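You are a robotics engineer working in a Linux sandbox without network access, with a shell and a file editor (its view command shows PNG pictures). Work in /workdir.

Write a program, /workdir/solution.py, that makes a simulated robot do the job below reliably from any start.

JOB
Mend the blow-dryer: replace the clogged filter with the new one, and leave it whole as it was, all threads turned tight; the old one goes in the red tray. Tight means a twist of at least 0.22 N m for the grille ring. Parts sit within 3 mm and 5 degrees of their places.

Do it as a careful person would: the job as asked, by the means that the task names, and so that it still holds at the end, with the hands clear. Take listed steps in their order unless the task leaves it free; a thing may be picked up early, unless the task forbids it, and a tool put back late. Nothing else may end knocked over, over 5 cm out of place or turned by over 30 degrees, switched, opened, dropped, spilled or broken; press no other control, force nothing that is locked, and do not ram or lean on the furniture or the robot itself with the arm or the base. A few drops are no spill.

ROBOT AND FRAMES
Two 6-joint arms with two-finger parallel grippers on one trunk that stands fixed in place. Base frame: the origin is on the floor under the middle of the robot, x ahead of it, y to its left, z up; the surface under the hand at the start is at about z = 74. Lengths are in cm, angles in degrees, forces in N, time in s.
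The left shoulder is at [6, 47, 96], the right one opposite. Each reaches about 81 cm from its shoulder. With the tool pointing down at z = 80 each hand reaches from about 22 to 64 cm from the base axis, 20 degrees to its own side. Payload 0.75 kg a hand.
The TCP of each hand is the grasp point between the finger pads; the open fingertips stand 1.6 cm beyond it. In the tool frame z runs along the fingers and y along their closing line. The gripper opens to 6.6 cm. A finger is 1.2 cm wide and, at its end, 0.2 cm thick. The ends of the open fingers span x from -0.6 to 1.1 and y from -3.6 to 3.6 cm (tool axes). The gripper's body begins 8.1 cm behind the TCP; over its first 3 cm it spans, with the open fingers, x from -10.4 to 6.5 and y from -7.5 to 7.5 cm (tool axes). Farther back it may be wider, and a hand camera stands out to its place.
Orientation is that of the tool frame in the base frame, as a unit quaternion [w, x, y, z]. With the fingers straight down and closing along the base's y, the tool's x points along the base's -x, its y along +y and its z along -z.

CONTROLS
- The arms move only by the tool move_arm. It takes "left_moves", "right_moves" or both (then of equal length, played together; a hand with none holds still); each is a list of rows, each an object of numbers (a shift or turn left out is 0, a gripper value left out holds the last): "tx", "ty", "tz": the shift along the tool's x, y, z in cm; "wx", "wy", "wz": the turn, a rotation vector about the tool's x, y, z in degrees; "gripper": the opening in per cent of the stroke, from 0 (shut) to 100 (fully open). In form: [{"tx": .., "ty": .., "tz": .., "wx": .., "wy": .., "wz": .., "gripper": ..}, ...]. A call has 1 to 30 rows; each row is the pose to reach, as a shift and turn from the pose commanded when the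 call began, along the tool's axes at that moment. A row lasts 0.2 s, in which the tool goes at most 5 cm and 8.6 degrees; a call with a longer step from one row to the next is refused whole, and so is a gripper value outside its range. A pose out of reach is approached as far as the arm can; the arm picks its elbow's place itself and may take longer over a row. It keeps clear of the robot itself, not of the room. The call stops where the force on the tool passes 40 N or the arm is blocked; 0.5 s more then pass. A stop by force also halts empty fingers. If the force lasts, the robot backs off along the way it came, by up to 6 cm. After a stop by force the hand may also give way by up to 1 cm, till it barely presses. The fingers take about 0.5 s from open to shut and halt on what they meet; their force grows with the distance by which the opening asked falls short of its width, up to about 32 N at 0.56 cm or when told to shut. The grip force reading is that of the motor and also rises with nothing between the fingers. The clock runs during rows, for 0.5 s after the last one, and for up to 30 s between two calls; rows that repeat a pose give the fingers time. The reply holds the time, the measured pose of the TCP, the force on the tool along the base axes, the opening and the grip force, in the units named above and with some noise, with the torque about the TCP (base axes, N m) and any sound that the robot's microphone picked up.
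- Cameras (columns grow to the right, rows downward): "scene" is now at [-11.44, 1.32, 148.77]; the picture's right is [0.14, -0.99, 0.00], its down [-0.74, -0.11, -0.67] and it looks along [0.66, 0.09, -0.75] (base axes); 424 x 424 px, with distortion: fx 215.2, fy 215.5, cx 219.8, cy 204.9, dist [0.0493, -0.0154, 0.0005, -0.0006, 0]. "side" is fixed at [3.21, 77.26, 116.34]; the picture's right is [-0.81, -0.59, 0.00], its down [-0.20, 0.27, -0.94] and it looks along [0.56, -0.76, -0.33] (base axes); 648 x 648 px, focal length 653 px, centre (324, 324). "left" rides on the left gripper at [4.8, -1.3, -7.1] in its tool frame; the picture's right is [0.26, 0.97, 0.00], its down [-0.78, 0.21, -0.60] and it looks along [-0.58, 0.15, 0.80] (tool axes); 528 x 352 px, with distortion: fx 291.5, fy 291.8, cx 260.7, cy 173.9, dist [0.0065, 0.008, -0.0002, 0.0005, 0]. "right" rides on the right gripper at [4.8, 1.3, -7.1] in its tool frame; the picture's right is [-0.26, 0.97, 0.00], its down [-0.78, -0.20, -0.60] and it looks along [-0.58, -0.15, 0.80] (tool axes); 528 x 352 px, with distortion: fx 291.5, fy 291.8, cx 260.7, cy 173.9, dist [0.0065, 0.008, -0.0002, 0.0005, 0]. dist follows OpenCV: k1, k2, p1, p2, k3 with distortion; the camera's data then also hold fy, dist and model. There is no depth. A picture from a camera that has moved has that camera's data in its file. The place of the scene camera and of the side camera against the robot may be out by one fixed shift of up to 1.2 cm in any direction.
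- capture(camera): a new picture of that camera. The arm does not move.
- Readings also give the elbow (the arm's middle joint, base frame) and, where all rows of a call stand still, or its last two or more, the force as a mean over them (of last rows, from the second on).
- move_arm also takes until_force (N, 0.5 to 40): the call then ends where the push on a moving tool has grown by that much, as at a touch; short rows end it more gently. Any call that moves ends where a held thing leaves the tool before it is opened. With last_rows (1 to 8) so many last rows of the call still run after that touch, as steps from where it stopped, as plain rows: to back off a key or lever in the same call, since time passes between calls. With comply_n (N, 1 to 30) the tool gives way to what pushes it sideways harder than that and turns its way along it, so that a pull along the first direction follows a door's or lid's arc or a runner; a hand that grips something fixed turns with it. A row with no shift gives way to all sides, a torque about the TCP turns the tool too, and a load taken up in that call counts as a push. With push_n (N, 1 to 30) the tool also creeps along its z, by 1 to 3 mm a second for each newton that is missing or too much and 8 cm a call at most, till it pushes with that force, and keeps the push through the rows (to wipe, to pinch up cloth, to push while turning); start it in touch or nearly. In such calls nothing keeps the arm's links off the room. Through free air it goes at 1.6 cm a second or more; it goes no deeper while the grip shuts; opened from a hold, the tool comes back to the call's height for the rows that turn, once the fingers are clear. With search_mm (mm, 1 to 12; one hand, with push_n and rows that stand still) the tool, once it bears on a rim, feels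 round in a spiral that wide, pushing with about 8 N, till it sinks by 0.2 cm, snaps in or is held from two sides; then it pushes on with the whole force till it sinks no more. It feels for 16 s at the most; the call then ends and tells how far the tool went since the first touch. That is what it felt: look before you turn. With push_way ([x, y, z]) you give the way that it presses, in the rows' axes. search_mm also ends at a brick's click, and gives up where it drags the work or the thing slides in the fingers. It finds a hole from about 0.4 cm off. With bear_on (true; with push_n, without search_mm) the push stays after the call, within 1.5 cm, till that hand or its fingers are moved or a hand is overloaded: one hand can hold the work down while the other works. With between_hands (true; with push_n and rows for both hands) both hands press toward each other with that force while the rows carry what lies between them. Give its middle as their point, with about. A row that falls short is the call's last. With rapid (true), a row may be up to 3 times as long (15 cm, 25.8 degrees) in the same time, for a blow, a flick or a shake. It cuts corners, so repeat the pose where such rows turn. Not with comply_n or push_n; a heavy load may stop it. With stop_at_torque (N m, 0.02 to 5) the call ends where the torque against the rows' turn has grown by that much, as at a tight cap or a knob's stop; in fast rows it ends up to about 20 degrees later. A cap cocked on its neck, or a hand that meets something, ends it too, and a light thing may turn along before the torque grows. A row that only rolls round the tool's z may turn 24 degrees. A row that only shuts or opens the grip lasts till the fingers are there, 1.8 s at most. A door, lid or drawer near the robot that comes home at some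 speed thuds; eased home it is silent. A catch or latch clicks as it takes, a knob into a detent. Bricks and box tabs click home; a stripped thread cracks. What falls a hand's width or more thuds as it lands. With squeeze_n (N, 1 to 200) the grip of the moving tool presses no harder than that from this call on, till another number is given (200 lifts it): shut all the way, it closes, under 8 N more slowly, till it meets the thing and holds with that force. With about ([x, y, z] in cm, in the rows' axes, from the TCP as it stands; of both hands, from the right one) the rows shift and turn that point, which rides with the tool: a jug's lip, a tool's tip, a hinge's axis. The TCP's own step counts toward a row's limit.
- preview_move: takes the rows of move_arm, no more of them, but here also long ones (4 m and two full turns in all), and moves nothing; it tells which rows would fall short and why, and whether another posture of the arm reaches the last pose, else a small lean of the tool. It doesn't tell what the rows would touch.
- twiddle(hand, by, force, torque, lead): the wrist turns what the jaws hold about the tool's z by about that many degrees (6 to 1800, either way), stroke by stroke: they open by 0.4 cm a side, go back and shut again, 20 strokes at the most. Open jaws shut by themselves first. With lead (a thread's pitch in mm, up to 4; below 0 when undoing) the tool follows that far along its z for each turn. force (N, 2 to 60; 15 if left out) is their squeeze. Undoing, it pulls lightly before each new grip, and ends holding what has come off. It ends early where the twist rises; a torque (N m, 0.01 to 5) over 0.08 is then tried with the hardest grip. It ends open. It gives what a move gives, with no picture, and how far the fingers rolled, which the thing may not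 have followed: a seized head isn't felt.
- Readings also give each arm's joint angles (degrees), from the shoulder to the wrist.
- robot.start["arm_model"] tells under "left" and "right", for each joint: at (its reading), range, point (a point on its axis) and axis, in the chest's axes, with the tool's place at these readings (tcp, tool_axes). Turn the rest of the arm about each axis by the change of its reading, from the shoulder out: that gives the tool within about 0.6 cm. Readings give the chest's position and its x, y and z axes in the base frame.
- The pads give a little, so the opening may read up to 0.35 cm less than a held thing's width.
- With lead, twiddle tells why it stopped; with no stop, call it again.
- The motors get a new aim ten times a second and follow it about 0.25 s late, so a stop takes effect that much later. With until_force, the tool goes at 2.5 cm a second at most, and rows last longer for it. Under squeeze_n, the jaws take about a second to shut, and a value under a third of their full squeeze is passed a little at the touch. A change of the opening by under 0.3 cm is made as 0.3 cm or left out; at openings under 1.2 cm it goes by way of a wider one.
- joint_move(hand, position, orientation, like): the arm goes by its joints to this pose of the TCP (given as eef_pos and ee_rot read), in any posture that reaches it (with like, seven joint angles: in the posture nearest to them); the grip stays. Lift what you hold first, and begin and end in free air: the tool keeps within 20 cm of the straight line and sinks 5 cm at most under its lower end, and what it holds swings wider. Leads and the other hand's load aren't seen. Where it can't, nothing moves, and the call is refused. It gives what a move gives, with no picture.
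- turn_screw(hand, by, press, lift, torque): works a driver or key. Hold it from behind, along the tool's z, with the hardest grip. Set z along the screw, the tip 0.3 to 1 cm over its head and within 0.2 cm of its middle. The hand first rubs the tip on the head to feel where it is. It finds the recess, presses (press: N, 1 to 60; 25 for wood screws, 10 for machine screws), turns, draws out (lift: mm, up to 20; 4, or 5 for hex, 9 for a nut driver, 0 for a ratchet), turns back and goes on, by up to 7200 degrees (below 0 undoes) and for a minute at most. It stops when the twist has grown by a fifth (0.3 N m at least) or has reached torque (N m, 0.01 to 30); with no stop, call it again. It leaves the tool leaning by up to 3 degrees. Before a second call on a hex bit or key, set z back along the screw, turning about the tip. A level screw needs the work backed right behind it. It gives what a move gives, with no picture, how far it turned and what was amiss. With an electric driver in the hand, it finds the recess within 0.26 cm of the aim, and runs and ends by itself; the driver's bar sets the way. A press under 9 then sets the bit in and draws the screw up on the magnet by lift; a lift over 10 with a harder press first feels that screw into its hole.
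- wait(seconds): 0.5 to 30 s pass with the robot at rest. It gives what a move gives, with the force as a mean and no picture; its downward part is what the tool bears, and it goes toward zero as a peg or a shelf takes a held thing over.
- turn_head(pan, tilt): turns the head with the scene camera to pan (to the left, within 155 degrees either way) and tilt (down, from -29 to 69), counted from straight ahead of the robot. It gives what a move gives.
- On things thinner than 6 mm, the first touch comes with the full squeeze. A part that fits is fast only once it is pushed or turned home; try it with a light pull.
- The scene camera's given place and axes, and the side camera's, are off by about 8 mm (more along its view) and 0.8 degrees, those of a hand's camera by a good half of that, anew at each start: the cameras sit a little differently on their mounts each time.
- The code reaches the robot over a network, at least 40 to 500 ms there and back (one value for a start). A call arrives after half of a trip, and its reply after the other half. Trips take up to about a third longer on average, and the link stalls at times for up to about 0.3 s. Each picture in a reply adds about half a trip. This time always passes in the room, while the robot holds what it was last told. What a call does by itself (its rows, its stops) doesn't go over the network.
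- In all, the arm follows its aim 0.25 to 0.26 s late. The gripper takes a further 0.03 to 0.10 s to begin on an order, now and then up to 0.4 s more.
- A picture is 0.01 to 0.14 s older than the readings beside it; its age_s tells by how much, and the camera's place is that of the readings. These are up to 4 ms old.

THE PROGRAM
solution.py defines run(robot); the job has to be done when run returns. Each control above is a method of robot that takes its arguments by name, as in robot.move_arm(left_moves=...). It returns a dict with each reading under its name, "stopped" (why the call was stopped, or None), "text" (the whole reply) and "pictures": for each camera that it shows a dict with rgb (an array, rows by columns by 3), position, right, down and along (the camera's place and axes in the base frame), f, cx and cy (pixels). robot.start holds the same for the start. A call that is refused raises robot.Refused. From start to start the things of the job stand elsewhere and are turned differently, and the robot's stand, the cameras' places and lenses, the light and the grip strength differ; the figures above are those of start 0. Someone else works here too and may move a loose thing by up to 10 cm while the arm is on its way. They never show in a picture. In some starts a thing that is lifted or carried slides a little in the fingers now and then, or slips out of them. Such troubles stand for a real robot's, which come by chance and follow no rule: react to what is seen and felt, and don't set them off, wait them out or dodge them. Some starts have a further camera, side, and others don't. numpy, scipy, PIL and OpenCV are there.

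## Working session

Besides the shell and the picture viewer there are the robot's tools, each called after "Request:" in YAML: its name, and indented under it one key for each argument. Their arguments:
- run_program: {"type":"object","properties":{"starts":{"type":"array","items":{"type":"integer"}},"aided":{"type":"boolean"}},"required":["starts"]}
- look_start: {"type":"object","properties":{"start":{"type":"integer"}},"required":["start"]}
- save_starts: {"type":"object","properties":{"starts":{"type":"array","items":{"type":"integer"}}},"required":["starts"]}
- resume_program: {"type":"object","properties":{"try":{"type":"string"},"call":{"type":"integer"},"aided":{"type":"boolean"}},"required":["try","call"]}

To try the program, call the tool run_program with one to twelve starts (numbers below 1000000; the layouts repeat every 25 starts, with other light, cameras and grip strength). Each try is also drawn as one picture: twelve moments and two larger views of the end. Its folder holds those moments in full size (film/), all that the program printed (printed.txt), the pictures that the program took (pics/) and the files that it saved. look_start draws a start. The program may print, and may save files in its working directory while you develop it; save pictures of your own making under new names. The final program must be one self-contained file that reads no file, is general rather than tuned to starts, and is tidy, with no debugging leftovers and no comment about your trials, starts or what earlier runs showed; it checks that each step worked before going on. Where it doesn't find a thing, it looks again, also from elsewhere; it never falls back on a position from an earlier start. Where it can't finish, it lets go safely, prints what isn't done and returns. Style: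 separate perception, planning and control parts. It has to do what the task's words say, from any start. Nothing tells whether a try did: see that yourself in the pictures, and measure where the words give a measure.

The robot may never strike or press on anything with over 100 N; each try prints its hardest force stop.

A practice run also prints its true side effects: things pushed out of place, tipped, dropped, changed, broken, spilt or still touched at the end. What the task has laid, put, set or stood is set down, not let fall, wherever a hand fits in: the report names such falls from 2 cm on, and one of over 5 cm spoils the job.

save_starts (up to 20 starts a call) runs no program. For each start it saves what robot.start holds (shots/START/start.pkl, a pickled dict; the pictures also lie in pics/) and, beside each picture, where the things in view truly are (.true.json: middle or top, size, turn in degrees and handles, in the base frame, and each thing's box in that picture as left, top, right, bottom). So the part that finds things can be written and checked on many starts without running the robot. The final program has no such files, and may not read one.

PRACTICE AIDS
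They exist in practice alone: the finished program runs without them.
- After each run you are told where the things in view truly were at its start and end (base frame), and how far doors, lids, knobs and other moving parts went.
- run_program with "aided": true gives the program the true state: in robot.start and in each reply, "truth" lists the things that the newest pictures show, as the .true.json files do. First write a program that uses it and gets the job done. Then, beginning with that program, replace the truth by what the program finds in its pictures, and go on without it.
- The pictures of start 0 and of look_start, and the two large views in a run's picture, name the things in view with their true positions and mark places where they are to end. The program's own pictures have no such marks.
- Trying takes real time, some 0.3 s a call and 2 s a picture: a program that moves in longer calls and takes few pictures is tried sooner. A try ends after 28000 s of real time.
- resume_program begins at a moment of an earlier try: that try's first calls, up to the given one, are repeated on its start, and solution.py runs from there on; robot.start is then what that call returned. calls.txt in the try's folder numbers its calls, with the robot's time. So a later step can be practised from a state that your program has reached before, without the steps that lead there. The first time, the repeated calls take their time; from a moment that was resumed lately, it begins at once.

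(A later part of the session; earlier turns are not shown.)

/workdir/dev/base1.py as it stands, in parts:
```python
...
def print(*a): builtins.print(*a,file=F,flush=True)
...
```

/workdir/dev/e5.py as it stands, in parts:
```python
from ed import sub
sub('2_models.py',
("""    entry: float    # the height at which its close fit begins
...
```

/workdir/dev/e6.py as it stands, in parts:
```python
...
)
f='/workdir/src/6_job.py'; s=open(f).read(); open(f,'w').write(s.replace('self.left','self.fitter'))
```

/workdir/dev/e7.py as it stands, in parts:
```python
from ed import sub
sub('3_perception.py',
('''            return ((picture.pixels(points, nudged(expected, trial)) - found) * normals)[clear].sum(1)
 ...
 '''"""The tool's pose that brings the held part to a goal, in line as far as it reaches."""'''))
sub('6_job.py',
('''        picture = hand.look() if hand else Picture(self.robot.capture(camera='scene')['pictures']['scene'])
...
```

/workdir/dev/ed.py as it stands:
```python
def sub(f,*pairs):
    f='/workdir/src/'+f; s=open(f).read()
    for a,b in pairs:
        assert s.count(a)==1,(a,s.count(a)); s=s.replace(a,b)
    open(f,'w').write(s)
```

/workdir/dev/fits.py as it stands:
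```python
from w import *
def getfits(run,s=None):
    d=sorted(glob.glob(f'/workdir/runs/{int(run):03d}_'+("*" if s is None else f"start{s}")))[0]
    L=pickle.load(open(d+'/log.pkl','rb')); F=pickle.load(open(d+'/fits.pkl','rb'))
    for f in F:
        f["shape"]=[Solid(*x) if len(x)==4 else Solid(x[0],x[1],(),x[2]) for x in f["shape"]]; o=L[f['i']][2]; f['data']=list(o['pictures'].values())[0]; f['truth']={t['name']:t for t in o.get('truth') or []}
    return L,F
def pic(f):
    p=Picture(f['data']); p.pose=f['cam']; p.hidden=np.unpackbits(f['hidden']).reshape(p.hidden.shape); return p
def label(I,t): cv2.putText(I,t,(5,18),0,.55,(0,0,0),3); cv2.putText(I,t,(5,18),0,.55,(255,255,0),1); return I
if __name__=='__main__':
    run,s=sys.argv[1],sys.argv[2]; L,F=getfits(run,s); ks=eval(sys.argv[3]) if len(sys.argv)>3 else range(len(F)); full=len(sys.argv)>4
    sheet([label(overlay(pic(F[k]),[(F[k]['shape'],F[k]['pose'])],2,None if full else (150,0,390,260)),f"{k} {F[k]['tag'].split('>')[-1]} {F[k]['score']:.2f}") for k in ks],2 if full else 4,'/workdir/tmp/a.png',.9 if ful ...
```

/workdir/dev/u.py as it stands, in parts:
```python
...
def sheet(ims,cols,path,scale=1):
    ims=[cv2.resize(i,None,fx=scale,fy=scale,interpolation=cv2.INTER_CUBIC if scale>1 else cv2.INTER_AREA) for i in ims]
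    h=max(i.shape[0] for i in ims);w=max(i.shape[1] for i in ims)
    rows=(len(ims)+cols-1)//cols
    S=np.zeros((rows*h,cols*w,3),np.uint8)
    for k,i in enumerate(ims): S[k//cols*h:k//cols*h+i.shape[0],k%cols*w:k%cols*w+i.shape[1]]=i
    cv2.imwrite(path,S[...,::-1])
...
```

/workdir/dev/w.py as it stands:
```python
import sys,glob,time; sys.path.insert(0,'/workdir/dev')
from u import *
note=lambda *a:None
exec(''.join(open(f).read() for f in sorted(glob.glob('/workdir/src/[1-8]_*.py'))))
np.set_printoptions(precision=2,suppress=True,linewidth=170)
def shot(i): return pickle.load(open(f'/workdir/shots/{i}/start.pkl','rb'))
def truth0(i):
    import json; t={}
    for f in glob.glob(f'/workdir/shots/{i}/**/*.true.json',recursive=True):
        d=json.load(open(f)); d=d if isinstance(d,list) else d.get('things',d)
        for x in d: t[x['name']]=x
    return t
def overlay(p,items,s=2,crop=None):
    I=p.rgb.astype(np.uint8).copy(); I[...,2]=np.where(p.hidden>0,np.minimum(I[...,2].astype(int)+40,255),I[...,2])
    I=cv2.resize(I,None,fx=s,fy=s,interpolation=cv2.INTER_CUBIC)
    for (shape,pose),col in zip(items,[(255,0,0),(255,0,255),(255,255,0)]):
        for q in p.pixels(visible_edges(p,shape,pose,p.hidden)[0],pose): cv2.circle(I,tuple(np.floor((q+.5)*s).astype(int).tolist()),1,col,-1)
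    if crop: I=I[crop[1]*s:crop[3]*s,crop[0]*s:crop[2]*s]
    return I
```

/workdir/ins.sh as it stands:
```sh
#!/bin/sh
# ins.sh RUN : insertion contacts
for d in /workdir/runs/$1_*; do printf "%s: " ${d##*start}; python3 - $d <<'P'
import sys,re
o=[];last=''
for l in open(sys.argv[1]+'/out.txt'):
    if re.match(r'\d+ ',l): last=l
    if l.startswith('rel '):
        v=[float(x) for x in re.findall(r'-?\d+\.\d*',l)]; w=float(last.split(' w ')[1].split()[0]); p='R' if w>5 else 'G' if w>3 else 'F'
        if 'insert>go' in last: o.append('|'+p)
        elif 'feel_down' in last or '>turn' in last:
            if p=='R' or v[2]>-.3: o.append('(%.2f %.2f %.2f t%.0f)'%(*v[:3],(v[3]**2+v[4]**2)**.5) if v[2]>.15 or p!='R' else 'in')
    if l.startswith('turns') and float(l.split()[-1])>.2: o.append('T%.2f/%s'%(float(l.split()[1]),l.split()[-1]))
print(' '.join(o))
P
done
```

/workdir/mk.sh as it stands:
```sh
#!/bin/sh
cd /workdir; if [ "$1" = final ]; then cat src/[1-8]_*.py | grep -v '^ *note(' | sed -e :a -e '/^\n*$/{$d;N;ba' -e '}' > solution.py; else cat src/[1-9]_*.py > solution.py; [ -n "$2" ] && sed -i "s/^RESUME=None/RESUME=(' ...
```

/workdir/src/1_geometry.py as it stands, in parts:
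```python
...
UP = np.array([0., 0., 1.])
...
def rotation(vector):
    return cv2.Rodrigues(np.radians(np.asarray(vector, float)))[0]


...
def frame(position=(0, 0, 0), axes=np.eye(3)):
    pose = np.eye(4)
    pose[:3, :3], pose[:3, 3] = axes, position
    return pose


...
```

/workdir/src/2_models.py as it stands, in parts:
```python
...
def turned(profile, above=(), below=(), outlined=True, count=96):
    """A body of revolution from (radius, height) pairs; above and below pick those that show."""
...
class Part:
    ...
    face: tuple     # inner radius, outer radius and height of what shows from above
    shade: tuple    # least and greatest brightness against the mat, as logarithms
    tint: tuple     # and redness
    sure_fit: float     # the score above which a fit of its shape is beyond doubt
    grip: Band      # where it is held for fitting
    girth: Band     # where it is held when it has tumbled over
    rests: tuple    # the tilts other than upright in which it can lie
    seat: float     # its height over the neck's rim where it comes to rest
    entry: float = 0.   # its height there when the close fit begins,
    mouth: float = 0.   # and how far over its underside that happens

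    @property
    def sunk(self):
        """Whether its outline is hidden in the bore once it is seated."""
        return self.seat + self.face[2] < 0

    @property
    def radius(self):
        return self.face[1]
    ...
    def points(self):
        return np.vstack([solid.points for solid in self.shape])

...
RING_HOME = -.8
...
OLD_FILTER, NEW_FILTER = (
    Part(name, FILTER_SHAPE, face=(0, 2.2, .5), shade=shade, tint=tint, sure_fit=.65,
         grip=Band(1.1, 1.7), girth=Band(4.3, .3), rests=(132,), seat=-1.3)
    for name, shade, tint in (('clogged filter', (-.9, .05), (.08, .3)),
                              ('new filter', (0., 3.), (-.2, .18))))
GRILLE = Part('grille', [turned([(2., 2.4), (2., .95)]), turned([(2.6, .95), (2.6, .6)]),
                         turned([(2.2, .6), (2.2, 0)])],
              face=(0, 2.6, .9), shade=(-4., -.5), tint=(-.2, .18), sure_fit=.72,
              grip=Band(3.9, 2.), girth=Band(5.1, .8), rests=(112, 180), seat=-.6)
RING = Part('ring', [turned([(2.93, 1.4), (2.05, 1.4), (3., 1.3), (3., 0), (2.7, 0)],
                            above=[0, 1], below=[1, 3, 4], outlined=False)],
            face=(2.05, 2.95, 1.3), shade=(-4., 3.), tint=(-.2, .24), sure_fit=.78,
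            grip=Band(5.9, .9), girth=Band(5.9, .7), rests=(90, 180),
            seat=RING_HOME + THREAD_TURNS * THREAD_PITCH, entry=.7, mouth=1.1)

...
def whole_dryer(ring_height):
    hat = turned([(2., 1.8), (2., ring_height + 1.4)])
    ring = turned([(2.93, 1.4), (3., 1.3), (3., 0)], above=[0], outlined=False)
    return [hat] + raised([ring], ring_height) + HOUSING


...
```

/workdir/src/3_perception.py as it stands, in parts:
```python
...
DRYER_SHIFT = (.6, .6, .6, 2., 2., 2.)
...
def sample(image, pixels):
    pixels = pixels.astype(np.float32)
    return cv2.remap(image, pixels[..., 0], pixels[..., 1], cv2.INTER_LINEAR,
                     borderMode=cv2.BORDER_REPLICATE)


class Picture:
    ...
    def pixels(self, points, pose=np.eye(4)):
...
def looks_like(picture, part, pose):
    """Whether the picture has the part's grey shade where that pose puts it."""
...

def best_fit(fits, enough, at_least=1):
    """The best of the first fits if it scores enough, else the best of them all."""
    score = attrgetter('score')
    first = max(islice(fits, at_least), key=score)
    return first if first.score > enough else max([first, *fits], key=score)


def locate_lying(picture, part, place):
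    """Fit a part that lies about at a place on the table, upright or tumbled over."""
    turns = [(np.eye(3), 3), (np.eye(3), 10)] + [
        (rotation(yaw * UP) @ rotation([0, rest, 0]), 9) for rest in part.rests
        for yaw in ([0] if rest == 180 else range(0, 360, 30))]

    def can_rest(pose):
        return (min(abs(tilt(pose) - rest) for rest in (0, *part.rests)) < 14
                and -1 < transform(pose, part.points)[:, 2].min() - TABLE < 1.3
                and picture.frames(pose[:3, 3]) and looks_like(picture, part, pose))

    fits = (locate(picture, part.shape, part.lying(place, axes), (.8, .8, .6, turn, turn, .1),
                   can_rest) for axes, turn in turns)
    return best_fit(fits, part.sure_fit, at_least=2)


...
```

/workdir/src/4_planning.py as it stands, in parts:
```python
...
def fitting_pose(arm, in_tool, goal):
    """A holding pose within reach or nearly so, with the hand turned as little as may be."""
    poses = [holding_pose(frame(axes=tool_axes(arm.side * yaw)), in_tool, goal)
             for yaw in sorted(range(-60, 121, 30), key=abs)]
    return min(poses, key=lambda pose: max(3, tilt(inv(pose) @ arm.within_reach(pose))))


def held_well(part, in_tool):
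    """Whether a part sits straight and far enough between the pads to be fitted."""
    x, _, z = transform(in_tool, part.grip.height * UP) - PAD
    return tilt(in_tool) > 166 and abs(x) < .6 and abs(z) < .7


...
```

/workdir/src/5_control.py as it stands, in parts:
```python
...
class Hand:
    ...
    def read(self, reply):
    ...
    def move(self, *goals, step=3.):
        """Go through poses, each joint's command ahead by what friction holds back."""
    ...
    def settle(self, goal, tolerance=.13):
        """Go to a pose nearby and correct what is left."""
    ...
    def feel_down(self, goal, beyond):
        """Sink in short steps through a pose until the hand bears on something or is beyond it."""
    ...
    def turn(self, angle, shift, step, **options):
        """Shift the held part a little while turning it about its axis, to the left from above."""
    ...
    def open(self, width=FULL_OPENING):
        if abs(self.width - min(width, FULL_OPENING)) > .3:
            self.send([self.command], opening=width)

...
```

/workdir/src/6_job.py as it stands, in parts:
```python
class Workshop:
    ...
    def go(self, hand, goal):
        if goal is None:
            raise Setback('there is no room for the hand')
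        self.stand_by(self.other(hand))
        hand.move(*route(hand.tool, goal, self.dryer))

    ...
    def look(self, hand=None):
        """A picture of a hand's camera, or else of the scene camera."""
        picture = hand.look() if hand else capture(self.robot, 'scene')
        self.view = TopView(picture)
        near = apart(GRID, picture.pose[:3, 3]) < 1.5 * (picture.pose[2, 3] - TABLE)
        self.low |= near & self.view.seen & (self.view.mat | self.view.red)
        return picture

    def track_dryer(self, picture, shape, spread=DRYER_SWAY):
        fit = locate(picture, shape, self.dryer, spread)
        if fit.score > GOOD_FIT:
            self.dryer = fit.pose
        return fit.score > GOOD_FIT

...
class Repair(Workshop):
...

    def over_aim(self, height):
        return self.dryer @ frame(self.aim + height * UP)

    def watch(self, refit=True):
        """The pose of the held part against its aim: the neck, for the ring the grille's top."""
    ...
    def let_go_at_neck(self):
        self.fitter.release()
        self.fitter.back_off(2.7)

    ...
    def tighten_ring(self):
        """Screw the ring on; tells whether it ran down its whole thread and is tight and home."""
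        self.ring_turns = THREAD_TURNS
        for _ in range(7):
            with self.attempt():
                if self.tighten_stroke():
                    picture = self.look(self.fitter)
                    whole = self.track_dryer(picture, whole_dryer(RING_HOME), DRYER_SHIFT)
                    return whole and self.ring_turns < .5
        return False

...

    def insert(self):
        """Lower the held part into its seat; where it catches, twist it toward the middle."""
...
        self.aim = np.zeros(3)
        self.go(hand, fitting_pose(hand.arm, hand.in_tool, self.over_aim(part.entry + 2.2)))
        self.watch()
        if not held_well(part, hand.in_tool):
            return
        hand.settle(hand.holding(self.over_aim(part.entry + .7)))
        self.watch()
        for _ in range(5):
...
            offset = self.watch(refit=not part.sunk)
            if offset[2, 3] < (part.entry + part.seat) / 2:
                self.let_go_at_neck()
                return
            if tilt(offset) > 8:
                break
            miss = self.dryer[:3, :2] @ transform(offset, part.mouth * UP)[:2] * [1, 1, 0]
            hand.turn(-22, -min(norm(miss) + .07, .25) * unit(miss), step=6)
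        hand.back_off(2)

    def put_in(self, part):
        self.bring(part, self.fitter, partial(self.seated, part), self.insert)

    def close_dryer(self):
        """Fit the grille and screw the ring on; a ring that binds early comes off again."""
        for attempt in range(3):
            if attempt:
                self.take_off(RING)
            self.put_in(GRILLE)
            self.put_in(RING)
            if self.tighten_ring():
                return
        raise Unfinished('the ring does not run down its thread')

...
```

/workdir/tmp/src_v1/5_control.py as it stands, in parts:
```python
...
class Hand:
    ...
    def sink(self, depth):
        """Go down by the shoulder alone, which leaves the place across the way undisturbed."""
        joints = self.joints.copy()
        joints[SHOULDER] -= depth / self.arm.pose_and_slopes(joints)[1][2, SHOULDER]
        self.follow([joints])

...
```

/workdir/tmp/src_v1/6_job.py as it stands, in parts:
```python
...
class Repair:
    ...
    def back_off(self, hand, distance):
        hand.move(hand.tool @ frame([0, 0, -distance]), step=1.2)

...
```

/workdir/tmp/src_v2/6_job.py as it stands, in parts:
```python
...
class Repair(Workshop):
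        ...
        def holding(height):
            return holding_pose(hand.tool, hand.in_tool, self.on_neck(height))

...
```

```bash
cd /workdir/dev && python - <<'E'
from ed import sub
f='/workdir/src/6_job.py'; s=open(f).read()
a=s.index('    def insert(self):'); b=s.index('    def put_in(self')
s=s[:a]+'''    def sink(self):
        """Lower the held part until it bears on something; gives its height over the neck."""
        hand, part = self.fitter, self.fitter.part
        hand.feel_down(hand.holding(self.over_aim(part.entry)), part.entry - part.seat + .2)
        return self.watch(refit=not part.sunk)[2, 3]

    def insert(self):
        """Put the held part into its seat: aim anew if it catches, straighten it if it jams."""
        hand, part = self.fitter, self.fitter.part
        self.aim, deep_enough = np.zeros(3), (part.entry + part.seat) / 2
        self.go(hand, fitting_pose(hand.arm, hand.in_tool, self.over_aim(part.entry + 2.2)))
        self.watch()
        for _ in range(4):
            if not held_well(part, hand.in_tool):
                break
            hand.settle(hand.holding(self.over_aim(part.entry + .7)), tolerance=.1)
            self.watch()
            height = self.sink()
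            if deep_enough <= height < part.entry - .12:
                hand.move(hand.holding(self.over_aim(height)))
                hand.turn(-22, np.zeros(3), step=6)
                height = self.sink()
            if height < deep_enough:
                self.let_go_at_neck()
                return
        hand.back_off(2)

'''+s[b:]
open(f,'w').write(s)
sub('6_job.py',
('''                    picture = self.look(self.fitter)
                    whole = self.track_dryer(picture, whole_dryer(RING_HOME), DRYER_SHIFT)
                    return whole and self.ring_turns < .5
''','''                    return self.ring_turns < .5 and self.looks_whole(RING_HOME)
'''),
('''    def over_aim(self''','''    def looks_whole(self, ring_height):
        """Whether the ring is seen at that height on the neck, with the grille's top in it."""
        picture = self.look(self.fitter)
        return (self.track_dryer(picture, whole_dryer(ring_height), DRYER_SHIFT)
                and grille_shows(picture, self.dryer))

    def over_aim(self'''),
('''"""Fit the grille and screw the ring on; a ring that binds early comes off again."""''',
 '''"""Fit the grille and screw the ring on; if anything is amiss, the ring comes off again."""'''),
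("            if self.tighten_ring():\n","            if self.looks_whole(RING.seat) and self.tighten_ring():\n"),
("'the ring does not run down its thread'","'the ring does not close down on the grille'"))
sub('3_perception.py',
('''def best_fit(''','''def grille_shows(picture, dryer):
    """Whether the grille's dark top shows where it belongs on the dryer."""
    return looks_like(picture, replace(GRILLE, face=(0, 2., 2.4)), dryer @ frame(GRILLE.seat * UP))


def best_fit('''),
('''upright or tumbled over."""
    turns = [(np.eye(3), 3), (np.eye(3), 10)] + [
        (rotation(yaw * UP) @ rotation([0, rest, 0]), 9) for rest in part.rests
''','''upright, leaning or tumbled over."""
    rests = (26, *part.rests)
    turns = [(np.eye(3), 3), (np.eye(3), 10)] + [
        (rotation(yaw * UP) @ rotation([0, rest, 0]), 9) for rest in rests
'''),
("for rest in (0, *part.rests)) < 14","for rest in (0, *rests)) < 14"))
E
cat t_see.py; cat > h4.py <<'E'
from fits import *
for d in sorted(glob.glob('/workdir/runs/02[023]_*')):
    run,s=d.split('/')[-1].split('_start'); L,F=getfits(run,s); r=[]
    for f in F:
        if 'track_dryer' in f['tag'] and 'tighten' in f['tag']:
            p=pic(f); px=p.pixels(turned([(1.55,1.8)]).points,f['pose'])[None]; r.append((grille_shows(p,f['pose']),np.median(sample(p.against_mat,px)[0],0)))
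    print(s,''.join(str(int(x[0])) for x in r),np.max([x[1] for x in r],0),end=' | ')
E
python h4.py
```

```text
from fits import *
# re-run the table fit on each picture of see() in a run, against the truth
names={'ring':'grille ring','grille':'grille','new filter':'new filter','clogged filter':'clogged filter'}
for a in sys.argv[1:]:
    L,F=getfits(*a.split(':')); done=set()
    for f in F:
        if 'locate_lying' not in f['tag'] or f['i'] in done: continue
        done.add(f['i']); p=pic(f); n=len(f['shape'])
        part=RING if n==1 else GRILLE if f['shape'][0].points[:,0].max()>1 else (NEW_FILTER if 'put_in' in f['tag'].split('>') else OLD_FILTER)
        t=[v for k,v in f['truth'].items() if (k==part.name or part is RING and 'ring' in k)]
        if not t: continue
        t=t[0]; place=np.array(t['centre'])+np.random.normal(size=3)*.7
        if norm(np.array(t['centre'])-p.pose[:3,3])>25: continue
        t0=time.time(); spots=[s for s in spot_part(p,part,place,.3) if apart(s,place)<14]
        fit=best_fit((locate_lying(p,part,s) for s in spots+[place]),CLEAR_FIT)
        print(a,f['i'],part.name,len(spots),f'{fit.score:.2f}',transform(fit.pose,part.points).mean(0)-t['centre'],round(tilt(fit.pose)),t['tilt'],f'{time.time()-t0:.1f}s')
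1 1111 [-1.19 -0.18  0.09] | Traceback (most recent call last):
  File "/workdir/dev/h4.py", line 7, in <module>
    print(s,''.join(str(int(x[0])) for x in r),np.max([x[1] for x in r],0),end=' | ')
                                               ~~~~~~^^^^^^^^^^^^^^^^^^^^^
    return _wrapreduction(a, np.maximum, 'max', axis, None, out,
                          keepdims=keepdims, initial=initial, where=where)
    return ufunc.reduce(obj, axis, dtype, out, **passkwargs)
           ~~~~~~~~~~~~^^^^^^^^^^^^^^^^^^^^^^^^^^^^^^^^^^^^^
ValueError: zero-size array to reduction operation maximum which has no identity
```

```bash
cd /workdir/dev && cat > h4.py <<'E'
from fits import *
A=[]
for d in sorted(glob.glob('/workdir/runs/0[12][0-9]_*')):
    run,s=d.split('/')[-1].split('_start')
    try: L,F=getfits(run,s)
    except Exception: continue
    r=[]
    for f in F:
        if 'track_dryer' in f['tag'] and 'tighten' in f['tag'] and f['score']>.45:
            p=pic(f); px=p.pixels(turned([(1.55,1.8)]).points,f['pose'])[None]; r.append((grille_shows(p,f['pose']),np.median(sample(p.against_mat,px)[0],0)))
    if r and not all(x[0] for x in r): print(run,s,[x[1] for x in r])
    elif r: A+=[x[1] for x in r]
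print(len(A),np.min(A,0),np.max(A,0))
E
python h4.py; python t_see.py 23:215 | grep " ring" | tail -24
```

```text
013 1 [array([-1.29, -0.19,  0.08], dtype=float32), array([-1.27, -0.19,  0.09], dtype=float32), array([-1.26, -0.19,  0.08], dtype=float32), array([-0.69, -0.21,  0.03], dtype=float32)]
014 0 [array([-0.78, -0.21,  0.03], dtype=float32), array([-0.77, -0.21,  0.03], dtype=float32), array([-0.7 , -0.21,  0.03], dtype=float32), array([-0.76, -0.21,  0.03], dtype=float32)]
014 9 [array([-1.44, -0.19,  0.09], dtype=float32), array([-1.35, -0.19,  0.09], dtype=float32), array([-1.34, -0.19,  0.09], dtype=float32), array([-0.86, -0.18,  0.05], dtype=float32)]
023 215 [array([-0.22, -0.2 ,  0.05], dtype=float32), array([-0.17, -0.2 ,  0.06], dtype=float32), array([ 0.03, -0.2 ,  0.04], dtype=float32), array([ 0.1 , -0.19,  0.09], dtype=float32)]
190 [-1.43 -0.21  0.03] [-0.84 -0.18  0.11]
23:215 267 ring 0 0.91 [-0.26 -0.64  0.21] 22 25 0.3s
23:215 269 ring 2 0.96 [-0.24 -0.58  0.3 ] 25 25 0.3s
23:215 271 ring 1 0.89 [-0.25 -0.48  0.17] 24 25 0.3s
23:215 274 ring 0 0.89 [-0.38 -0.56  0.31] 20 25 0.3s
23:215 280 ring 0 0.94 [-0.94 -0.85  0.27] 24 25 0.3s
23:215 286 ring 0 0.86 [-0.35 -0.51  0.29] 21 25 0.3s
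23:215 288 ring 1 0.96 [-0.11 -0.61  0.18] 25 25 0.3s
23:215 291 ring 0 0.90 [-0.31 -0.49  0.3 ] 23 25 0.3s
23:215 297 ring 0 0.96 [-0.95 -0.84  0.27] 25 25 2.7s
23:215 303 ring 0 0.90 [-0.36 -0.54  0.3 ] 20 25 0.3s
23:215 305 ring 1 0.87 [-0.16 -0.76  0.19] 24 25 0.3s
23:215 307 ring 1 0.81 [-0.12 -0.72  0.33] 23 25 0.3s
23:215 313 ring 0 0.94 [-0.89 -0.81  0.23] 25 25 0.3s
23:215 319 ring 0 0.88 [-0.32 -0.52  0.28] 21 25 0.3s
23:215 321 ring 1 0.95 [-0.1  -0.62  0.17] 25 25 0.3s
23:215 324 ring 0 0.91 [-0.28 -0.49  0.29] 24 25 0.3s
23:215 330 ring 0 0.95 [-0.95 -0.85  0.27] 24 25 2.6s
23:215 336 ring 0 0.88 [-0.34 -0.49  0.28] 21 25 0.3s
23:215 342 ring 0 0.89 [-0.33 -0.5   0.27] 21 25 0.3s
23:215 344 ring 0 0.90 [-0.27 -0.64  0.23] 20 25 0.3s
23:215 349 ring 0 0.91 [-0.27 -0.64  0.19] 23 25 3.7s
23:215 363 ring 1 0.88 [-0.12 -0.28  0.34] 1 0 0.3s
23:215 365 ring 1 0.80 [-0.11 -0.46  0.21] 1 0 0.3s
23:215 368 ring 1 0.88 [-0.12 -0.48  0.2 ] 1 0 0.3s
```

```bash
cd /workdir/dev && cat > h4.py <<'E'
from fits import *
A=[];ims=[]
for d in sorted(glob.glob('/workdir/runs/0[12][0-9]_*')):
    run,s=d.split('/')[-1].split('_start')
    try: L,F=getfits(run,s)
    except Exception: continue
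    for k,f in enumerate(F):
        t=f['truth']
        if 'track_dryer' in f['tag'] and f['score']>.45 and 'grille ring' in t and 88<t['grille ring']['centre'][2]<89.4 and 'watch' not in f['tag'] and 'lift_ring' not in f['tag'] and 'find_dryer' not in f['tag']:
            p=pic(f); p.hidden[:]=0; px=p.pixels(turned([(1.55,1.8)]).points,f['pose'])[None]
            there='black grille' in t and t['black grille']['centre'][2]>88
            A.append((there,np.median(sample(p.against_mat,px)[0],0)[0],run,s,f['i'],p))
A.sort(key=lambda a:-a[1])
print([(a[0],round(float(a[1]),2),*a[2:5]) for a in A[:22]],len(A))
sheet([label(a[5].rgb.astype(np.uint8)[:240,130:400].copy(),f'{a[0]} {a[1]:.2f} {a[3]}') for a in A[2:14]],6,'/workdir/tmp/a.png',1)
E
python h4.py
```

```text
[(False, 0.1, '023', '215', 436), (False, 0.09, '023', '215', 386), (False, 0.03, '023', '215', 414), (False, -0.17, '023', '215', 400), (False, -0.22, '023', '215', 388), (True, -0.69, '013', '1', 231), (True, -0.69, '020', '1', 205), (True, -0.7, '022', '136', 41), (True, -0.7, '018', '19', 259), (True, -0.7, '014', '0', 227), (True, -0.72, '019', '18', 202), (True, -0.72, '020', '23', 11), (True, -0.73, '016', '19', 194), (True, -0.73, '020', '23', 269), (True, -0.73, '022', '119', 271), (True, -0.75, '014', '20', 50), (True, -0.75, '019', '17', 189), (True, -0.75, '022', '23', 11), (True, -0.76, '015', '20', 184), (True, -0.76, '014', '0', 243), (True, -0.77, '016', '15', 198), (True, -0.77, '014', '0', 217)] 495
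```

View /workdir/tmp/a.png

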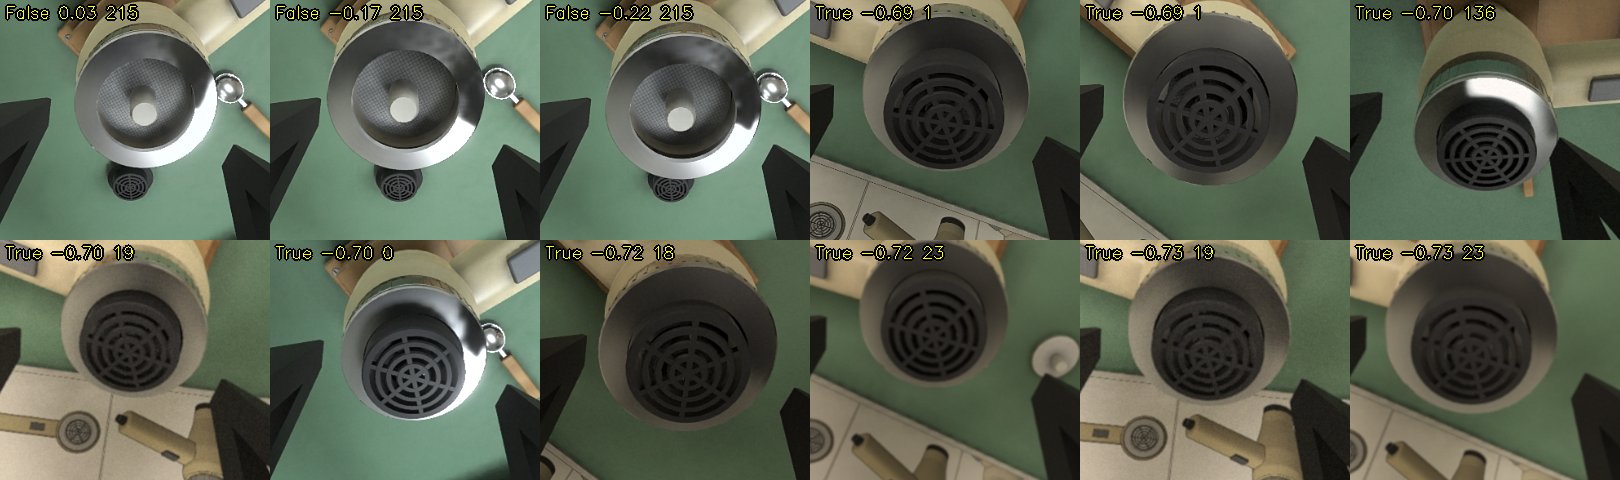

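```bash
cd /workdir/dev && python - <<'E'
from ed import sub
sub('3_perception.py',
('''    """Whether the grille's dark top shows where it belongs on the dryer."""
    return looks_like(picture, replace(GRILLE, face=(0, 2., 2.4)), dryer @ frame(GRILLE.seat * UP))
''','''    """Whether the dark grille covers the white knob of the filter in the dryer."""
    knob = turned([(.3, NEW_FILTER.seat + NEW_FILTER.points[:, 2].max())]).points
    return np.median(sample(picture.against_mat, picture.pixels(knob, dryer)[None])[..., 0]) < -.2
'''))
sub('2_models.py',
("""    entry: float = 0.   # its height there when the close fit begins,
    mouth: float = 0.   # and how far over its underside that happens
""","""    entry: float = 0.   # and where its close fit begins
"""),(", mouth=1.1",""))
E
sed -i 's/(1.55,1.8)/(.3,1.1)/' h4.py; python h4.py | cut -c1-400; cd ..; ./mk.sh
```

```text
[(False, 0.71, '023', '215', 386), (False, 0.71, '023', '215', 436), (False, 0.51, '023', '215', 414), (False, 0.49, '023', '215', 388), (False, 0.45, '023', '215', 400), (True, -0.25, '022', '177', 45), (True, -0.26, '023', '215', 40), (True, -0.27, '014', '20', 31), (True, -0.28, '013', '1', 33), (True, -0.29, '016', '15', 40), (True, -0.32, '023', '220', 39), (True, -0.32, '014', '20', 21), (Tr
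1661 solution.py
```

Request:
run_program:
  starts: [215,222,119,311,306,309,319,303,314,321,324,316]
  aided: true

```text
start 215: the program ran to its end; ended at 409 s after 325 calls; force stops 0; side effects: none; picture: runs/024_start215/film.png
truly, at the start (base frame, cm): new filter middle [53.8, 25.7, 75.2], turned -82.0 degrees; black grille middle [48.1, 15.0, 89.1], turned -90.0 degrees; grille ring middle [48.1, 15.0, 88.4], turned -90.0 degrees; scrap top [50.1, -13.0, 74.4], turned -90.0 degrees; cream dryer housing middle [48.1, 9.4, 81.7], turned -90.0 degrees; wood-handled spoon middle [35.1, 11.0, 74.4], turned -82.0 degrees; red tray middle [50.1, -13.0, 75.3], turned -90.0 degrees
truly, at the end (base frame, cm): new filter middle [48.5, 14.7, 88.7], turned -75.0 degrees; black grille middle [48.5, 14.7, 89.4], turned -91.0 degrees; grille ring middle [48.5, 14.7, 88.7], turned 5.0 degrees; clogged filter middle [50.0, -13.3, 75.6], turned -90.0 degrees; scrap top [50.1, -13.0, 74.4], turned -90.0 degrees; cream dryer housing middle [48.1, 9.3, 81.8], turned -91.0 degrees; wood-handled spoon middle [35.1, 11.0, 74.4], turned -82.0 degrees; red tray middle [50.1, -13.0, 75.3], turned -90.0 degrees
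Setback: the new filter was not where it had been seen.
The dryer is mended, and the clogged filter lies in the tray.

start 222: the program ran to its end; ended at 393 s after 283 calls; force stops 0; side effects: none; picture: runs/024_start222/film.png
truly, at the start (base frame, cm): new filter middle [43.6, 32.2, 75.2], turned 128.0 degrees; black grille middle [48.1, 15.0, 89.1], turned -90.0 degrees; grille ring middle [48.1, 15.0, 88.4], turned -90.0 degrees; scrap top [50.1, -13.0, 74.4], turned -90.0 degrees; cream dryer housing middle [48.1, 9.4, 81.7], turned -90.0 degrees; wood-handled spoon middle [35.1, 11.0, 74.4], turned -82.0 degrees; red tray middle [50.1, -13.0, 75.3], turned -90.0 degrees
truly, at the end (base frame, cm): new filter middle [48.1, 14.8, 88.7], turned 128.0 degrees; black grille middle [48.1, 14.8, 89.4], turned -90.0 degrees; grille ring middle [48.1, 14.8, 88.7], turned 48.0 degrees; clogged filter middle [49.2, -13.0, 75.6], turned -91.0 degrees; scrap top [50.1, -13.0, 74.4], turned -90.0 degrees; cream dryer housing middle [48.1, 9.4, 81.8], turned -90.0 degrees; wood-handled spoon middle [35.1, 11.0, 74.4], turned -82.0 degrees; red tray middle [50.1, -13.0, 75.3], turned -90.0 degrees
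Setback: the new filter was not where it had been seen.
The dryer is mended, and the clogged filter lies in the tray.

start 119: the program ran to its end; ended at 473 s after 352 calls; force stops 0; side effects: none; picture: runs/024_start119/film.png
truly, at the start (base frame, cm): new filter middle [41.1, 20.1, 75.2], turned 22.0 degrees; black grille middle [53.1, 15.0, 89.1], turned -90.0 degrees; grille ring middle [53.1, 15.0, 88.4], turned -90.0 degrees; scrap top [55.1, -13.0, 74.4], turned -90.0 degrees; cream dryer housing middle [53.1, 9.4, 81.7], turned -90.0 degrees; wood-handled spoon middle [40.1, 11.0, 74.4], turned -82.0 degrees; red tray middle [55.1, -13.0, 75.3], turned -90.0 degrees
truly, at the end (base frame, cm): new filter middle [53.3, 14.8, 88.7], turned -3.0 degrees; black grille middle [53.3, 14.7, 89.4], turned -156.0 degrees; grille ring middle [53.3, 14.7, 88.7], turned -15.0 degrees; clogged filter middle [55.5, -13.9, 75.6], turned -167.0 degrees; scrap top [55.1, -13.0, 74.4], turned -90.0 degrees; cream dryer housing middle [53.1, 9.3, 81.8], turned -91.0 degrees; wood-handled spoon middle [40.1, 11.0, 74.4], turned -82.0 degrees; red tray middle [55.1, -13.0, 75.3], turned -90.0 degrees
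The dryer is mended, and the clogged filter lies in the tray.

start 311: the program ran to its end; ended at 502 s after 284 calls; force stops 0; side effects: none; picture: runs/024_start311/film.png
truly, at the start (base frame, cm): new filter middle [52.7, 35.5, 75.2], turned -11.0 degrees; black grille middle [53.1, 15.0, 89.1], turned -90.0 degrees; grille ring middle [53.1, 15.0, 88.4], turned -90.0 degrees; scrap top [55.1, -13.0, 74.4], turned -90.0 degrees; wood-handled spoon middle [40.1, 11.0, 74.4], turned -82.0 degrees; red tray middle [55.1, -13.0, 75.3], turned -90.0 degrees; cream dryer housing middle [53.1, 9.4, 81.7], turned -90.0 degrees
truly, at the end (base frame, cm): new filter middle [53.2, 14.9, 88.7], turned -12.0 degrees; black grille middle [53.3, 14.9, 89.4], turned -92.0 degrees; grille ring middle [53.2, 14.9, 88.7], turned 6.0 degrees; clogged filter middle [54.6, -12.1, 75.6], turned -82.0 degrees; scrap top [55.1, -13.0, 74.4], turned -90.0 degrees; cream dryer housing middle [53.1, 9.4, 81.9], turned -91.0 degrees; wood-handled spoon middle [40.1, 11.0, 74.4], turned -82.0 degrees; red tray middle [55.1, -13.0, 75.3], turned -90.0 degrees
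The dryer is mended, and the clogged filter lies in the tray.

start 306: the program ran to its end; ended at 385 s after 274 calls; force stops 0; side effects: none; picture: runs/024_start306/film.png
truly, at the start (base frame, cm): new filter middle [54.9, 31.7, 75.2], turned 99.0 degrees; black grille middle [53.1, 15.0, 89.1], turned -90.0 degrees; grille ring middle [53.1, 15.0, 88.4], turned -90.0 degrees; scrap top [55.1, -13.0, 74.4], turned -90.0 degrees; wood-handled spoon middle [40.1, 11.0, 74.4], turned -82.0 degrees; cream dryer housing middle [53.1, 9.4, 81.7], turned -90.0 degrees; red tray middle [55.1, -13.0, 75.3], turned -90.0 degrees
truly, at the end (base frame, cm): new filter middle [53.1, 14.8, 88.7], turned 101.0 degrees; black grille middle [53.2, 14.6, 89.4], turned -92.0 degrees; grille ring middle [53.1, 14.7, 88.7], turned 44.0 degrees; clogged filter middle [54.9, -13.6, 75.6], turned -88.0 degrees; scrap top [55.4, -12.8, 74.4], turned -90.0 degrees; cream dryer housing middle [53.1, 9.3, 81.8], turned -90.0 degrees; wood-handled spoon middle [40.1, 11.0, 74.4], turned -82.0 degrees; red tray middle [55.4, -12.8, 75.3], turned -90.0 degrees
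The dryer is mended, and the clogged filter lies in the tray.

start 309: the program ran to its end; ended at 596 s after 463 calls; force stops 0; side effects: none; picture: runs/024_start309/film.png
truly, at the start (base frame, cm): new filter middle [58.7, 27.0, 75.2], turned -107.0 degrees; black grille middle [53.1, 15.0, 89.1], turned -90.0 degrees; grille ring middle [53.1, 15.0, 88.4], turned -90.0 degrees; scrap top [55.1, -13.0, 74.4], turned -90.0 degrees; wood-handled spoon middle [40.1, 11.0, 74.4], turned -82.0 degrees; cream dryer housing middle [53.1, 9.4, 81.7], turned -90.0 degrees; red tray middle [55.1, -13.0, 75.3], turned -90.0 degrees
truly, at the end (base frame, cm): new filter middle [53.3, 15.0, 88.7], turned -76.0 degrees; black grille middle [53.2, 15.0, 89.4], turned -21.0 degrees; grille ring middle [53.2, 15.0, 88.7], turned 35.0 degrees; clogged filter middle [53.8, -13.2, 75.6], turned -92.0 degrees; scrap top [55.2, -13.0, 74.4], turned -90.0 degrees; cream dryer housing middle [53.1, 9.4, 81.9], turned -91.0 degrees; wood-handled spoon middle [40.1, 11.0, 74.4], turned -82.0 degrees; red tray middle [55.2, -13.0, 75.3], turned -90.0 degrees
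Setback: the new filter was not where it had been seen.
The dryer is mended, and the clogged filter lies in the tray.

start 319: the program ran to its end; ended at 483 s after 328 calls; force stops 0; side effects: none; picture: runs/024_start319/film.png
truly, at the start (base frame, cm): new filter middle [41.1, 20.1, 75.2], turned 22.0 degrees; black grille middle [53.1, 15.0, 89.1], turned -90.0 degrees; grille ring middle [53.1, 15.0, 88.4], turned -90.0 degrees; scrap top [55.1, -13.0, 74.4], turned -90.0 degrees; cream dryer housing middle [53.1, 9.4, 81.7], turned -90.0 degrees; wood-handled spoon middle [40.1, 11.0, 74.4], turned -82.0 degrees; red tray middle [55.1, -13.0, 75.3], turned -90.0 degrees; leaflet middle [74.0, 23.8, 87.3], turned -80.0 degrees
truly, at the end (base frame, cm): new filter middle [53.4, 14.7, 88.7], turned -2.0 degrees; black grille middle [53.3, 14.7, 89.4], turned -97.0 degrees; grille ring middle [53.3, 14.7, 88.7], turned -65.0 degrees; clogged filter middle [55.7, -13.1, 75.6], turned -84.0 degrees; scrap top [55.2, -12.8, 74.4], turned -90.0 degrees; cream dryer housing middle [53.1, 9.3, 81.8], turned -91.0 degrees; wood-handled spoon middle [40.1, 11.0, 74.4], turned -82.0 degrees; red tray middle [55.2, -12.8, 75.3], turned -90.0 degrees
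Setback: the fingers missed the grille.
The dryer is mended, and the clogged filter lies in the tray.

start 303: the program ran to its end; ended at 500 s after 318 calls; force stops 0; side effects: none; picture: runs/024_start303/film.png
truly, at the start (base frame, cm): new filter middle [40.8, 23.1, 75.2], turned 0.0 degrees; black grille middle [48.1, 10.0, 89.1], turned -90.0 degrees; grille ring middle [48.1, 10.0, 88.4], turned -90.0 degrees; scrap top [50.1, -18.0, 74.4], turned -90.0 degrees; cream dryer housing middle [48.1, 4.4, 81.7], turned -90.0 degrees; wood-handled spoon middle [35.1, 6.0, 74.4], turned -82.0 degrees; red tray middle [50.1, -18.0, 75.3], turned -90.0 degrees
truly, at the end (base frame, cm): new filter middle [48.1, 9.9, 88.7], turned 3.0 degrees; black grille middle [48.1, 9.9, 89.4], turned -90.0 degrees; grille ring middle [48.1, 9.9, 88.7], turned 35.0 degrees; clogged filter middle [50.0, -18.3, 75.6], turned -62.0 degrees; scrap top [50.1, -18.0, 74.4], turned -90.0 degrees; red tray middle [50.1, -18.0, 75.3], turned -90.0 degrees; cream dryer housing middle [48.1, 4.4, 81.9], turned -90.0 degrees; wood-handled spoon middle [35.1, 6.0, 74.4], turned -82.0 degrees
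The dryer is mended, and the clogged filter lies in the tray.

start 314: the program ran to its end; ended at 416 s after 305 calls; force stops 0; side effects: none; picture: runs/024_start314/film.png
truly, at the start (base frame, cm): new filter middle [48.3, 29.3, 75.2], turned 92.0 degrees; black grille middle [48.1, 10.0, 89.1], turned -90.0 degrees; grille ring middle [48.1, 10.0, 88.4], turned -90.0 degrees; scrap top [50.1, -18.0, 74.4], turned -90.0 degrees; cream dryer housing middle [48.1, 4.4, 81.7], turned -90.0 degrees; wood-handled spoon middle [35.1, 6.0, 74.4], turned -82.0 degrees; red tray middle [50.1, -18.0, 75.3], turned -90.0 degrees
truly, at the end (base frame, cm): new filter middle [48.2, 9.6, 88.7], turned 125.0 degrees; black grille middle [48.2, 9.7, 89.4], turned -112.0 degrees; grille ring middle [48.2, 9.7, 88.7], turned 37.0 degrees; clogged filter middle [50.3, -17.2, 75.6], turned -123.0 degrees; scrap top [50.1, -18.0, 74.4], turned -90.0 degrees; red tray middle [50.1, -18.0, 75.3], turned -90.0 degrees; cream dryer housing middle [48.1, 4.3, 81.8], turned -91.0 degrees; wood-handled spoon middle [35.1, 6.0, 74.4], turned -82.0 degrees
The dryer is mended, and the clogged filter lies in the tray.

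start 321: the program ran to its end; ended at 375 s after 273 calls; force stops 0; side effects: none; picture: runs/024_start321/film.png
truly, at the start (base frame, cm): new filter middle [43.6, 38.4, 75.2], turned -111.0 degrees; black grille middle [48.1, 20.0, 89.1], turned -90.0 degrees; grille ring middle [48.1, 20.0, 88.4], turned -90.0 degrees; scrap top [50.1, -8.0, 74.4], turned -90.0 degrees; wood-handled spoon middle [35.1, 16.0, 74.4], turned -82.0 degrees; cream dryer housing middle [48.1, 14.4, 81.7], turned -90.0 degrees; red tray middle [50.1, -8.0, 75.3], turned -90.0 degrees
truly, at the end (base frame, cm): new filter middle [48.1, 19.9, 88.7], turned -110.0 degrees; black grille middle [48.0, 19.9, 89.4], turned -91.0 degrees; grille ring middle [48.1, 19.9, 88.7], turned 38.0 degrees; clogged filter middle [50.1, -8.1, 75.6], turned 3.0 degrees; scrap top [50.1, -8.0, 74.4], turned -90.0 degrees; cream dryer housing middle [48.1, 14.4, 81.9], turned -90.0 degrees; wood-handled spoon middle [35.1, 16.0, 74.4], turned -82.0 degrees; red tray middle [50.1, -8.0, 75.3], turned -90.0 degrees
The dryer is mended, and the clogged filter lies in the tray.

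start 324: the program ran to its end; ended at 440 s after 293 calls; force stops 0; side effects: none; picture: runs/024_start324/film.png
truly, at the start (base frame, cm): new filter middle [36.1, 28.5, 75.2], turned 117.0 degrees; black grille middle [48.1, 15.0, 89.1], turned -90.0 degrees; grille ring middle [48.1, 15.0, 88.4], turned -90.0 degrees; scrap top [50.1, -13.0, 74.4], turned -90.0 degrees; cream dryer housing middle [48.1, 9.4, 81.7], turned -90.0 degrees; wood-handled spoon middle [35.1, 11.0, 74.4], turned -82.0 degrees; red tray middle [50.1, -13.0, 75.3], turned -90.0 degrees; leaflet middle [67.7, 26.9, 87.3], turned -78.0 degrees
truly, at the end (base frame, cm): new filter middle [48.4, 14.6, 88.7], turned 118.0 degrees; black grille middle [48.5, 14.6, 89.4], turned -93.0 degrees; grille ring middle [48.5, 14.7, 88.7], turned 20.0 degrees; clogged filter middle [49.8, -13.2, 75.6], turned -102.0 degrees; scrap top [50.1, -13.0, 74.4], turned -90.0 degrees; cream dryer housing middle [48.1, 9.3, 81.8], turned -91.0 degrees; wood-handled spoon middle [35.1, 11.0, 74.4], turned -82.0 degrees; red tray middle [50.1, -13.0, 75.3], turned -90.0 degrees; leaflet middle [67.7, 26.9, 87.3], turned -78.0 degrees
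The dryer is mended, and the clogged filter lies in the tray.

start 316: the program ran to its end; ended at 404 s after 287 calls; force stops 0; side effects: none; picture: runs/024_start316/film.png
truly, at the start (base frame, cm): new filter middle [48.0, 21.6, 75.2], turned 98.0 degrees; black grille middle [48.1, 10.0, 89.1], turned -90.0 degrees; grille ring middle [48.1, 10.0, 88.4], turned -90.0 degrees; scrap top [50.1, -18.0, 74.4], turned -90.0 degrees; cream dryer housing middle [48.1, 4.4, 81.7], turned -90.0 degrees; wood-handled spoon middle [35.1, 6.0, 74.4], turned -82.0 degrees; red tray middle [50.1, -18.0, 75.3], turned -90.0 degrees; leaflet middle [68.8, 12.7, 87.3], turned -86.0 degrees
truly, at the end (base frame, cm): new filter middle [48.4, 9.6, 88.7], turned 51.0 degrees; black grille middle [48.4, 9.6, 89.4], turned -92.0 degrees; grille ring middle [48.4, 9.7, 88.7], turned 27.0 degrees; clogged filter middle [49.8, -18.3, 75.6], turned -89.0 degrees; scrap top [50.1, -18.0, 74.4], turned -90.0 degrees; red tray middle [50.1, -18.0, 75.3], turned -90.0 degrees; cream dryer housing middle [48.1, 4.3, 81.8], turned -91.0 degrees; wood-handled spoon middle [35.1, 6.0, 74.4], turned -82.0 degrees
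Setback: the ring slipped out of the fingers.
The dryer is mended, and the clogged filter lies in the tray.
```

```bash
cd /workdir && sed -i 's/\[None\])\[..., 0\]) < -.2$/[None])[..., 0]) < .1/' src/3_perception.py && grep -n "knob, dryer" src/3_perception.py; ./ins.sh 024 | sed 's/0\././g'
```

```text
208:    return np.median(sample(picture.against_mat, picture.pixels(knob, dryer)[None])[..., 0]) < .1
119: |F |G (.11 .24 -.11 t4) (.07 .02 -.16 t1) (.02 .01 -.25 t3) (.13 -.05 -.29 t5) |R (.10 -.22 .50 t6) (-.04 -.17 .55 t5) (-.04 .20 .76 t1) (.08 .04 .71 t1) (.02 .21 .75 t0) |R (.07 -.03 .50 t2) in T-.07/.53
215: |F |G (.13 .08 -.06 t1) |R (.10 -.04 .79 t2) (-.17 -.11 .88 t1) (.12 .07 .89 t1) (.14 -.05 .18 t0) in T-.06/.56
222: |F |G (-.04 .09 -.08 t1) |R in T-.02/.58
303: |F |G |R (-.01 .09 .19 t0) in T-.01/.59
306: |F |G (-.01 .11 -.08 t1) |R in T-.02/.64
309: |F |G (-.03 .12 -.09 t2) (.00 -.04 -.05 t1) (.07 -.07 -.11 t3) (.07 -.08 -.11 t3) |G (.04 .06 -.12 t5) (-.03 .07 -.05 t3) (-.13 .22 .01 t5) (-.06 .02 .05 t1) |G (-.09 .12 .04 t2) (.12 .15 .02 t1) (.13 .02 .02 t1) (.02 .03 .04 t1) |G (-.05 .09 .02 t1) (.09 -.05 -.07 t0) (-.06 .14 .02 t1) |G (-.16 -.07 -.01 t1) (.01 .20 -.01 t1) (.01 .04 -.06 t1) (.02 .12 -.03 t2) |G (-.16 .15 .01 t1) |R (-.04 .11 .84 t1) in T-.08/.62
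311: |F |G |R (.09 .03 .80 t1) (-.12 -.03 .53 t10) in T-.01/.56
314: |F |G (.08 .05 -.27 t6) |R (.09 .12 .93 t0) (-.13 -.00 .92 t0) (-.03 -.12 .77 t5) |R in T-.06/.51
316: |F |G |R (.06 .06 .95 t0) in T-.05/.58
319: |F |G |R (.06 .07 .66 t1) (-.23 .09 .86 t1) (.15 .10 .84 t2) (-.19 .01 .86 t1) |R (.09 -.10 .83 t1) (-.01 -.07 .75 t3) (.11 .09 .67 t4) (-.04 -.01 .73 t4) |R (.08 .01 .37 t3) in T-.02/.52
321: |F |G |R (.03 .08 .87 t1) (.01 .03 .78 t3) in T-.03/.6
324: |F |G (.08 .17 -.07 t2) (.06 .03 -.03 t1) |R (-.02 .08 .16 t1) in T-.02/.56
```

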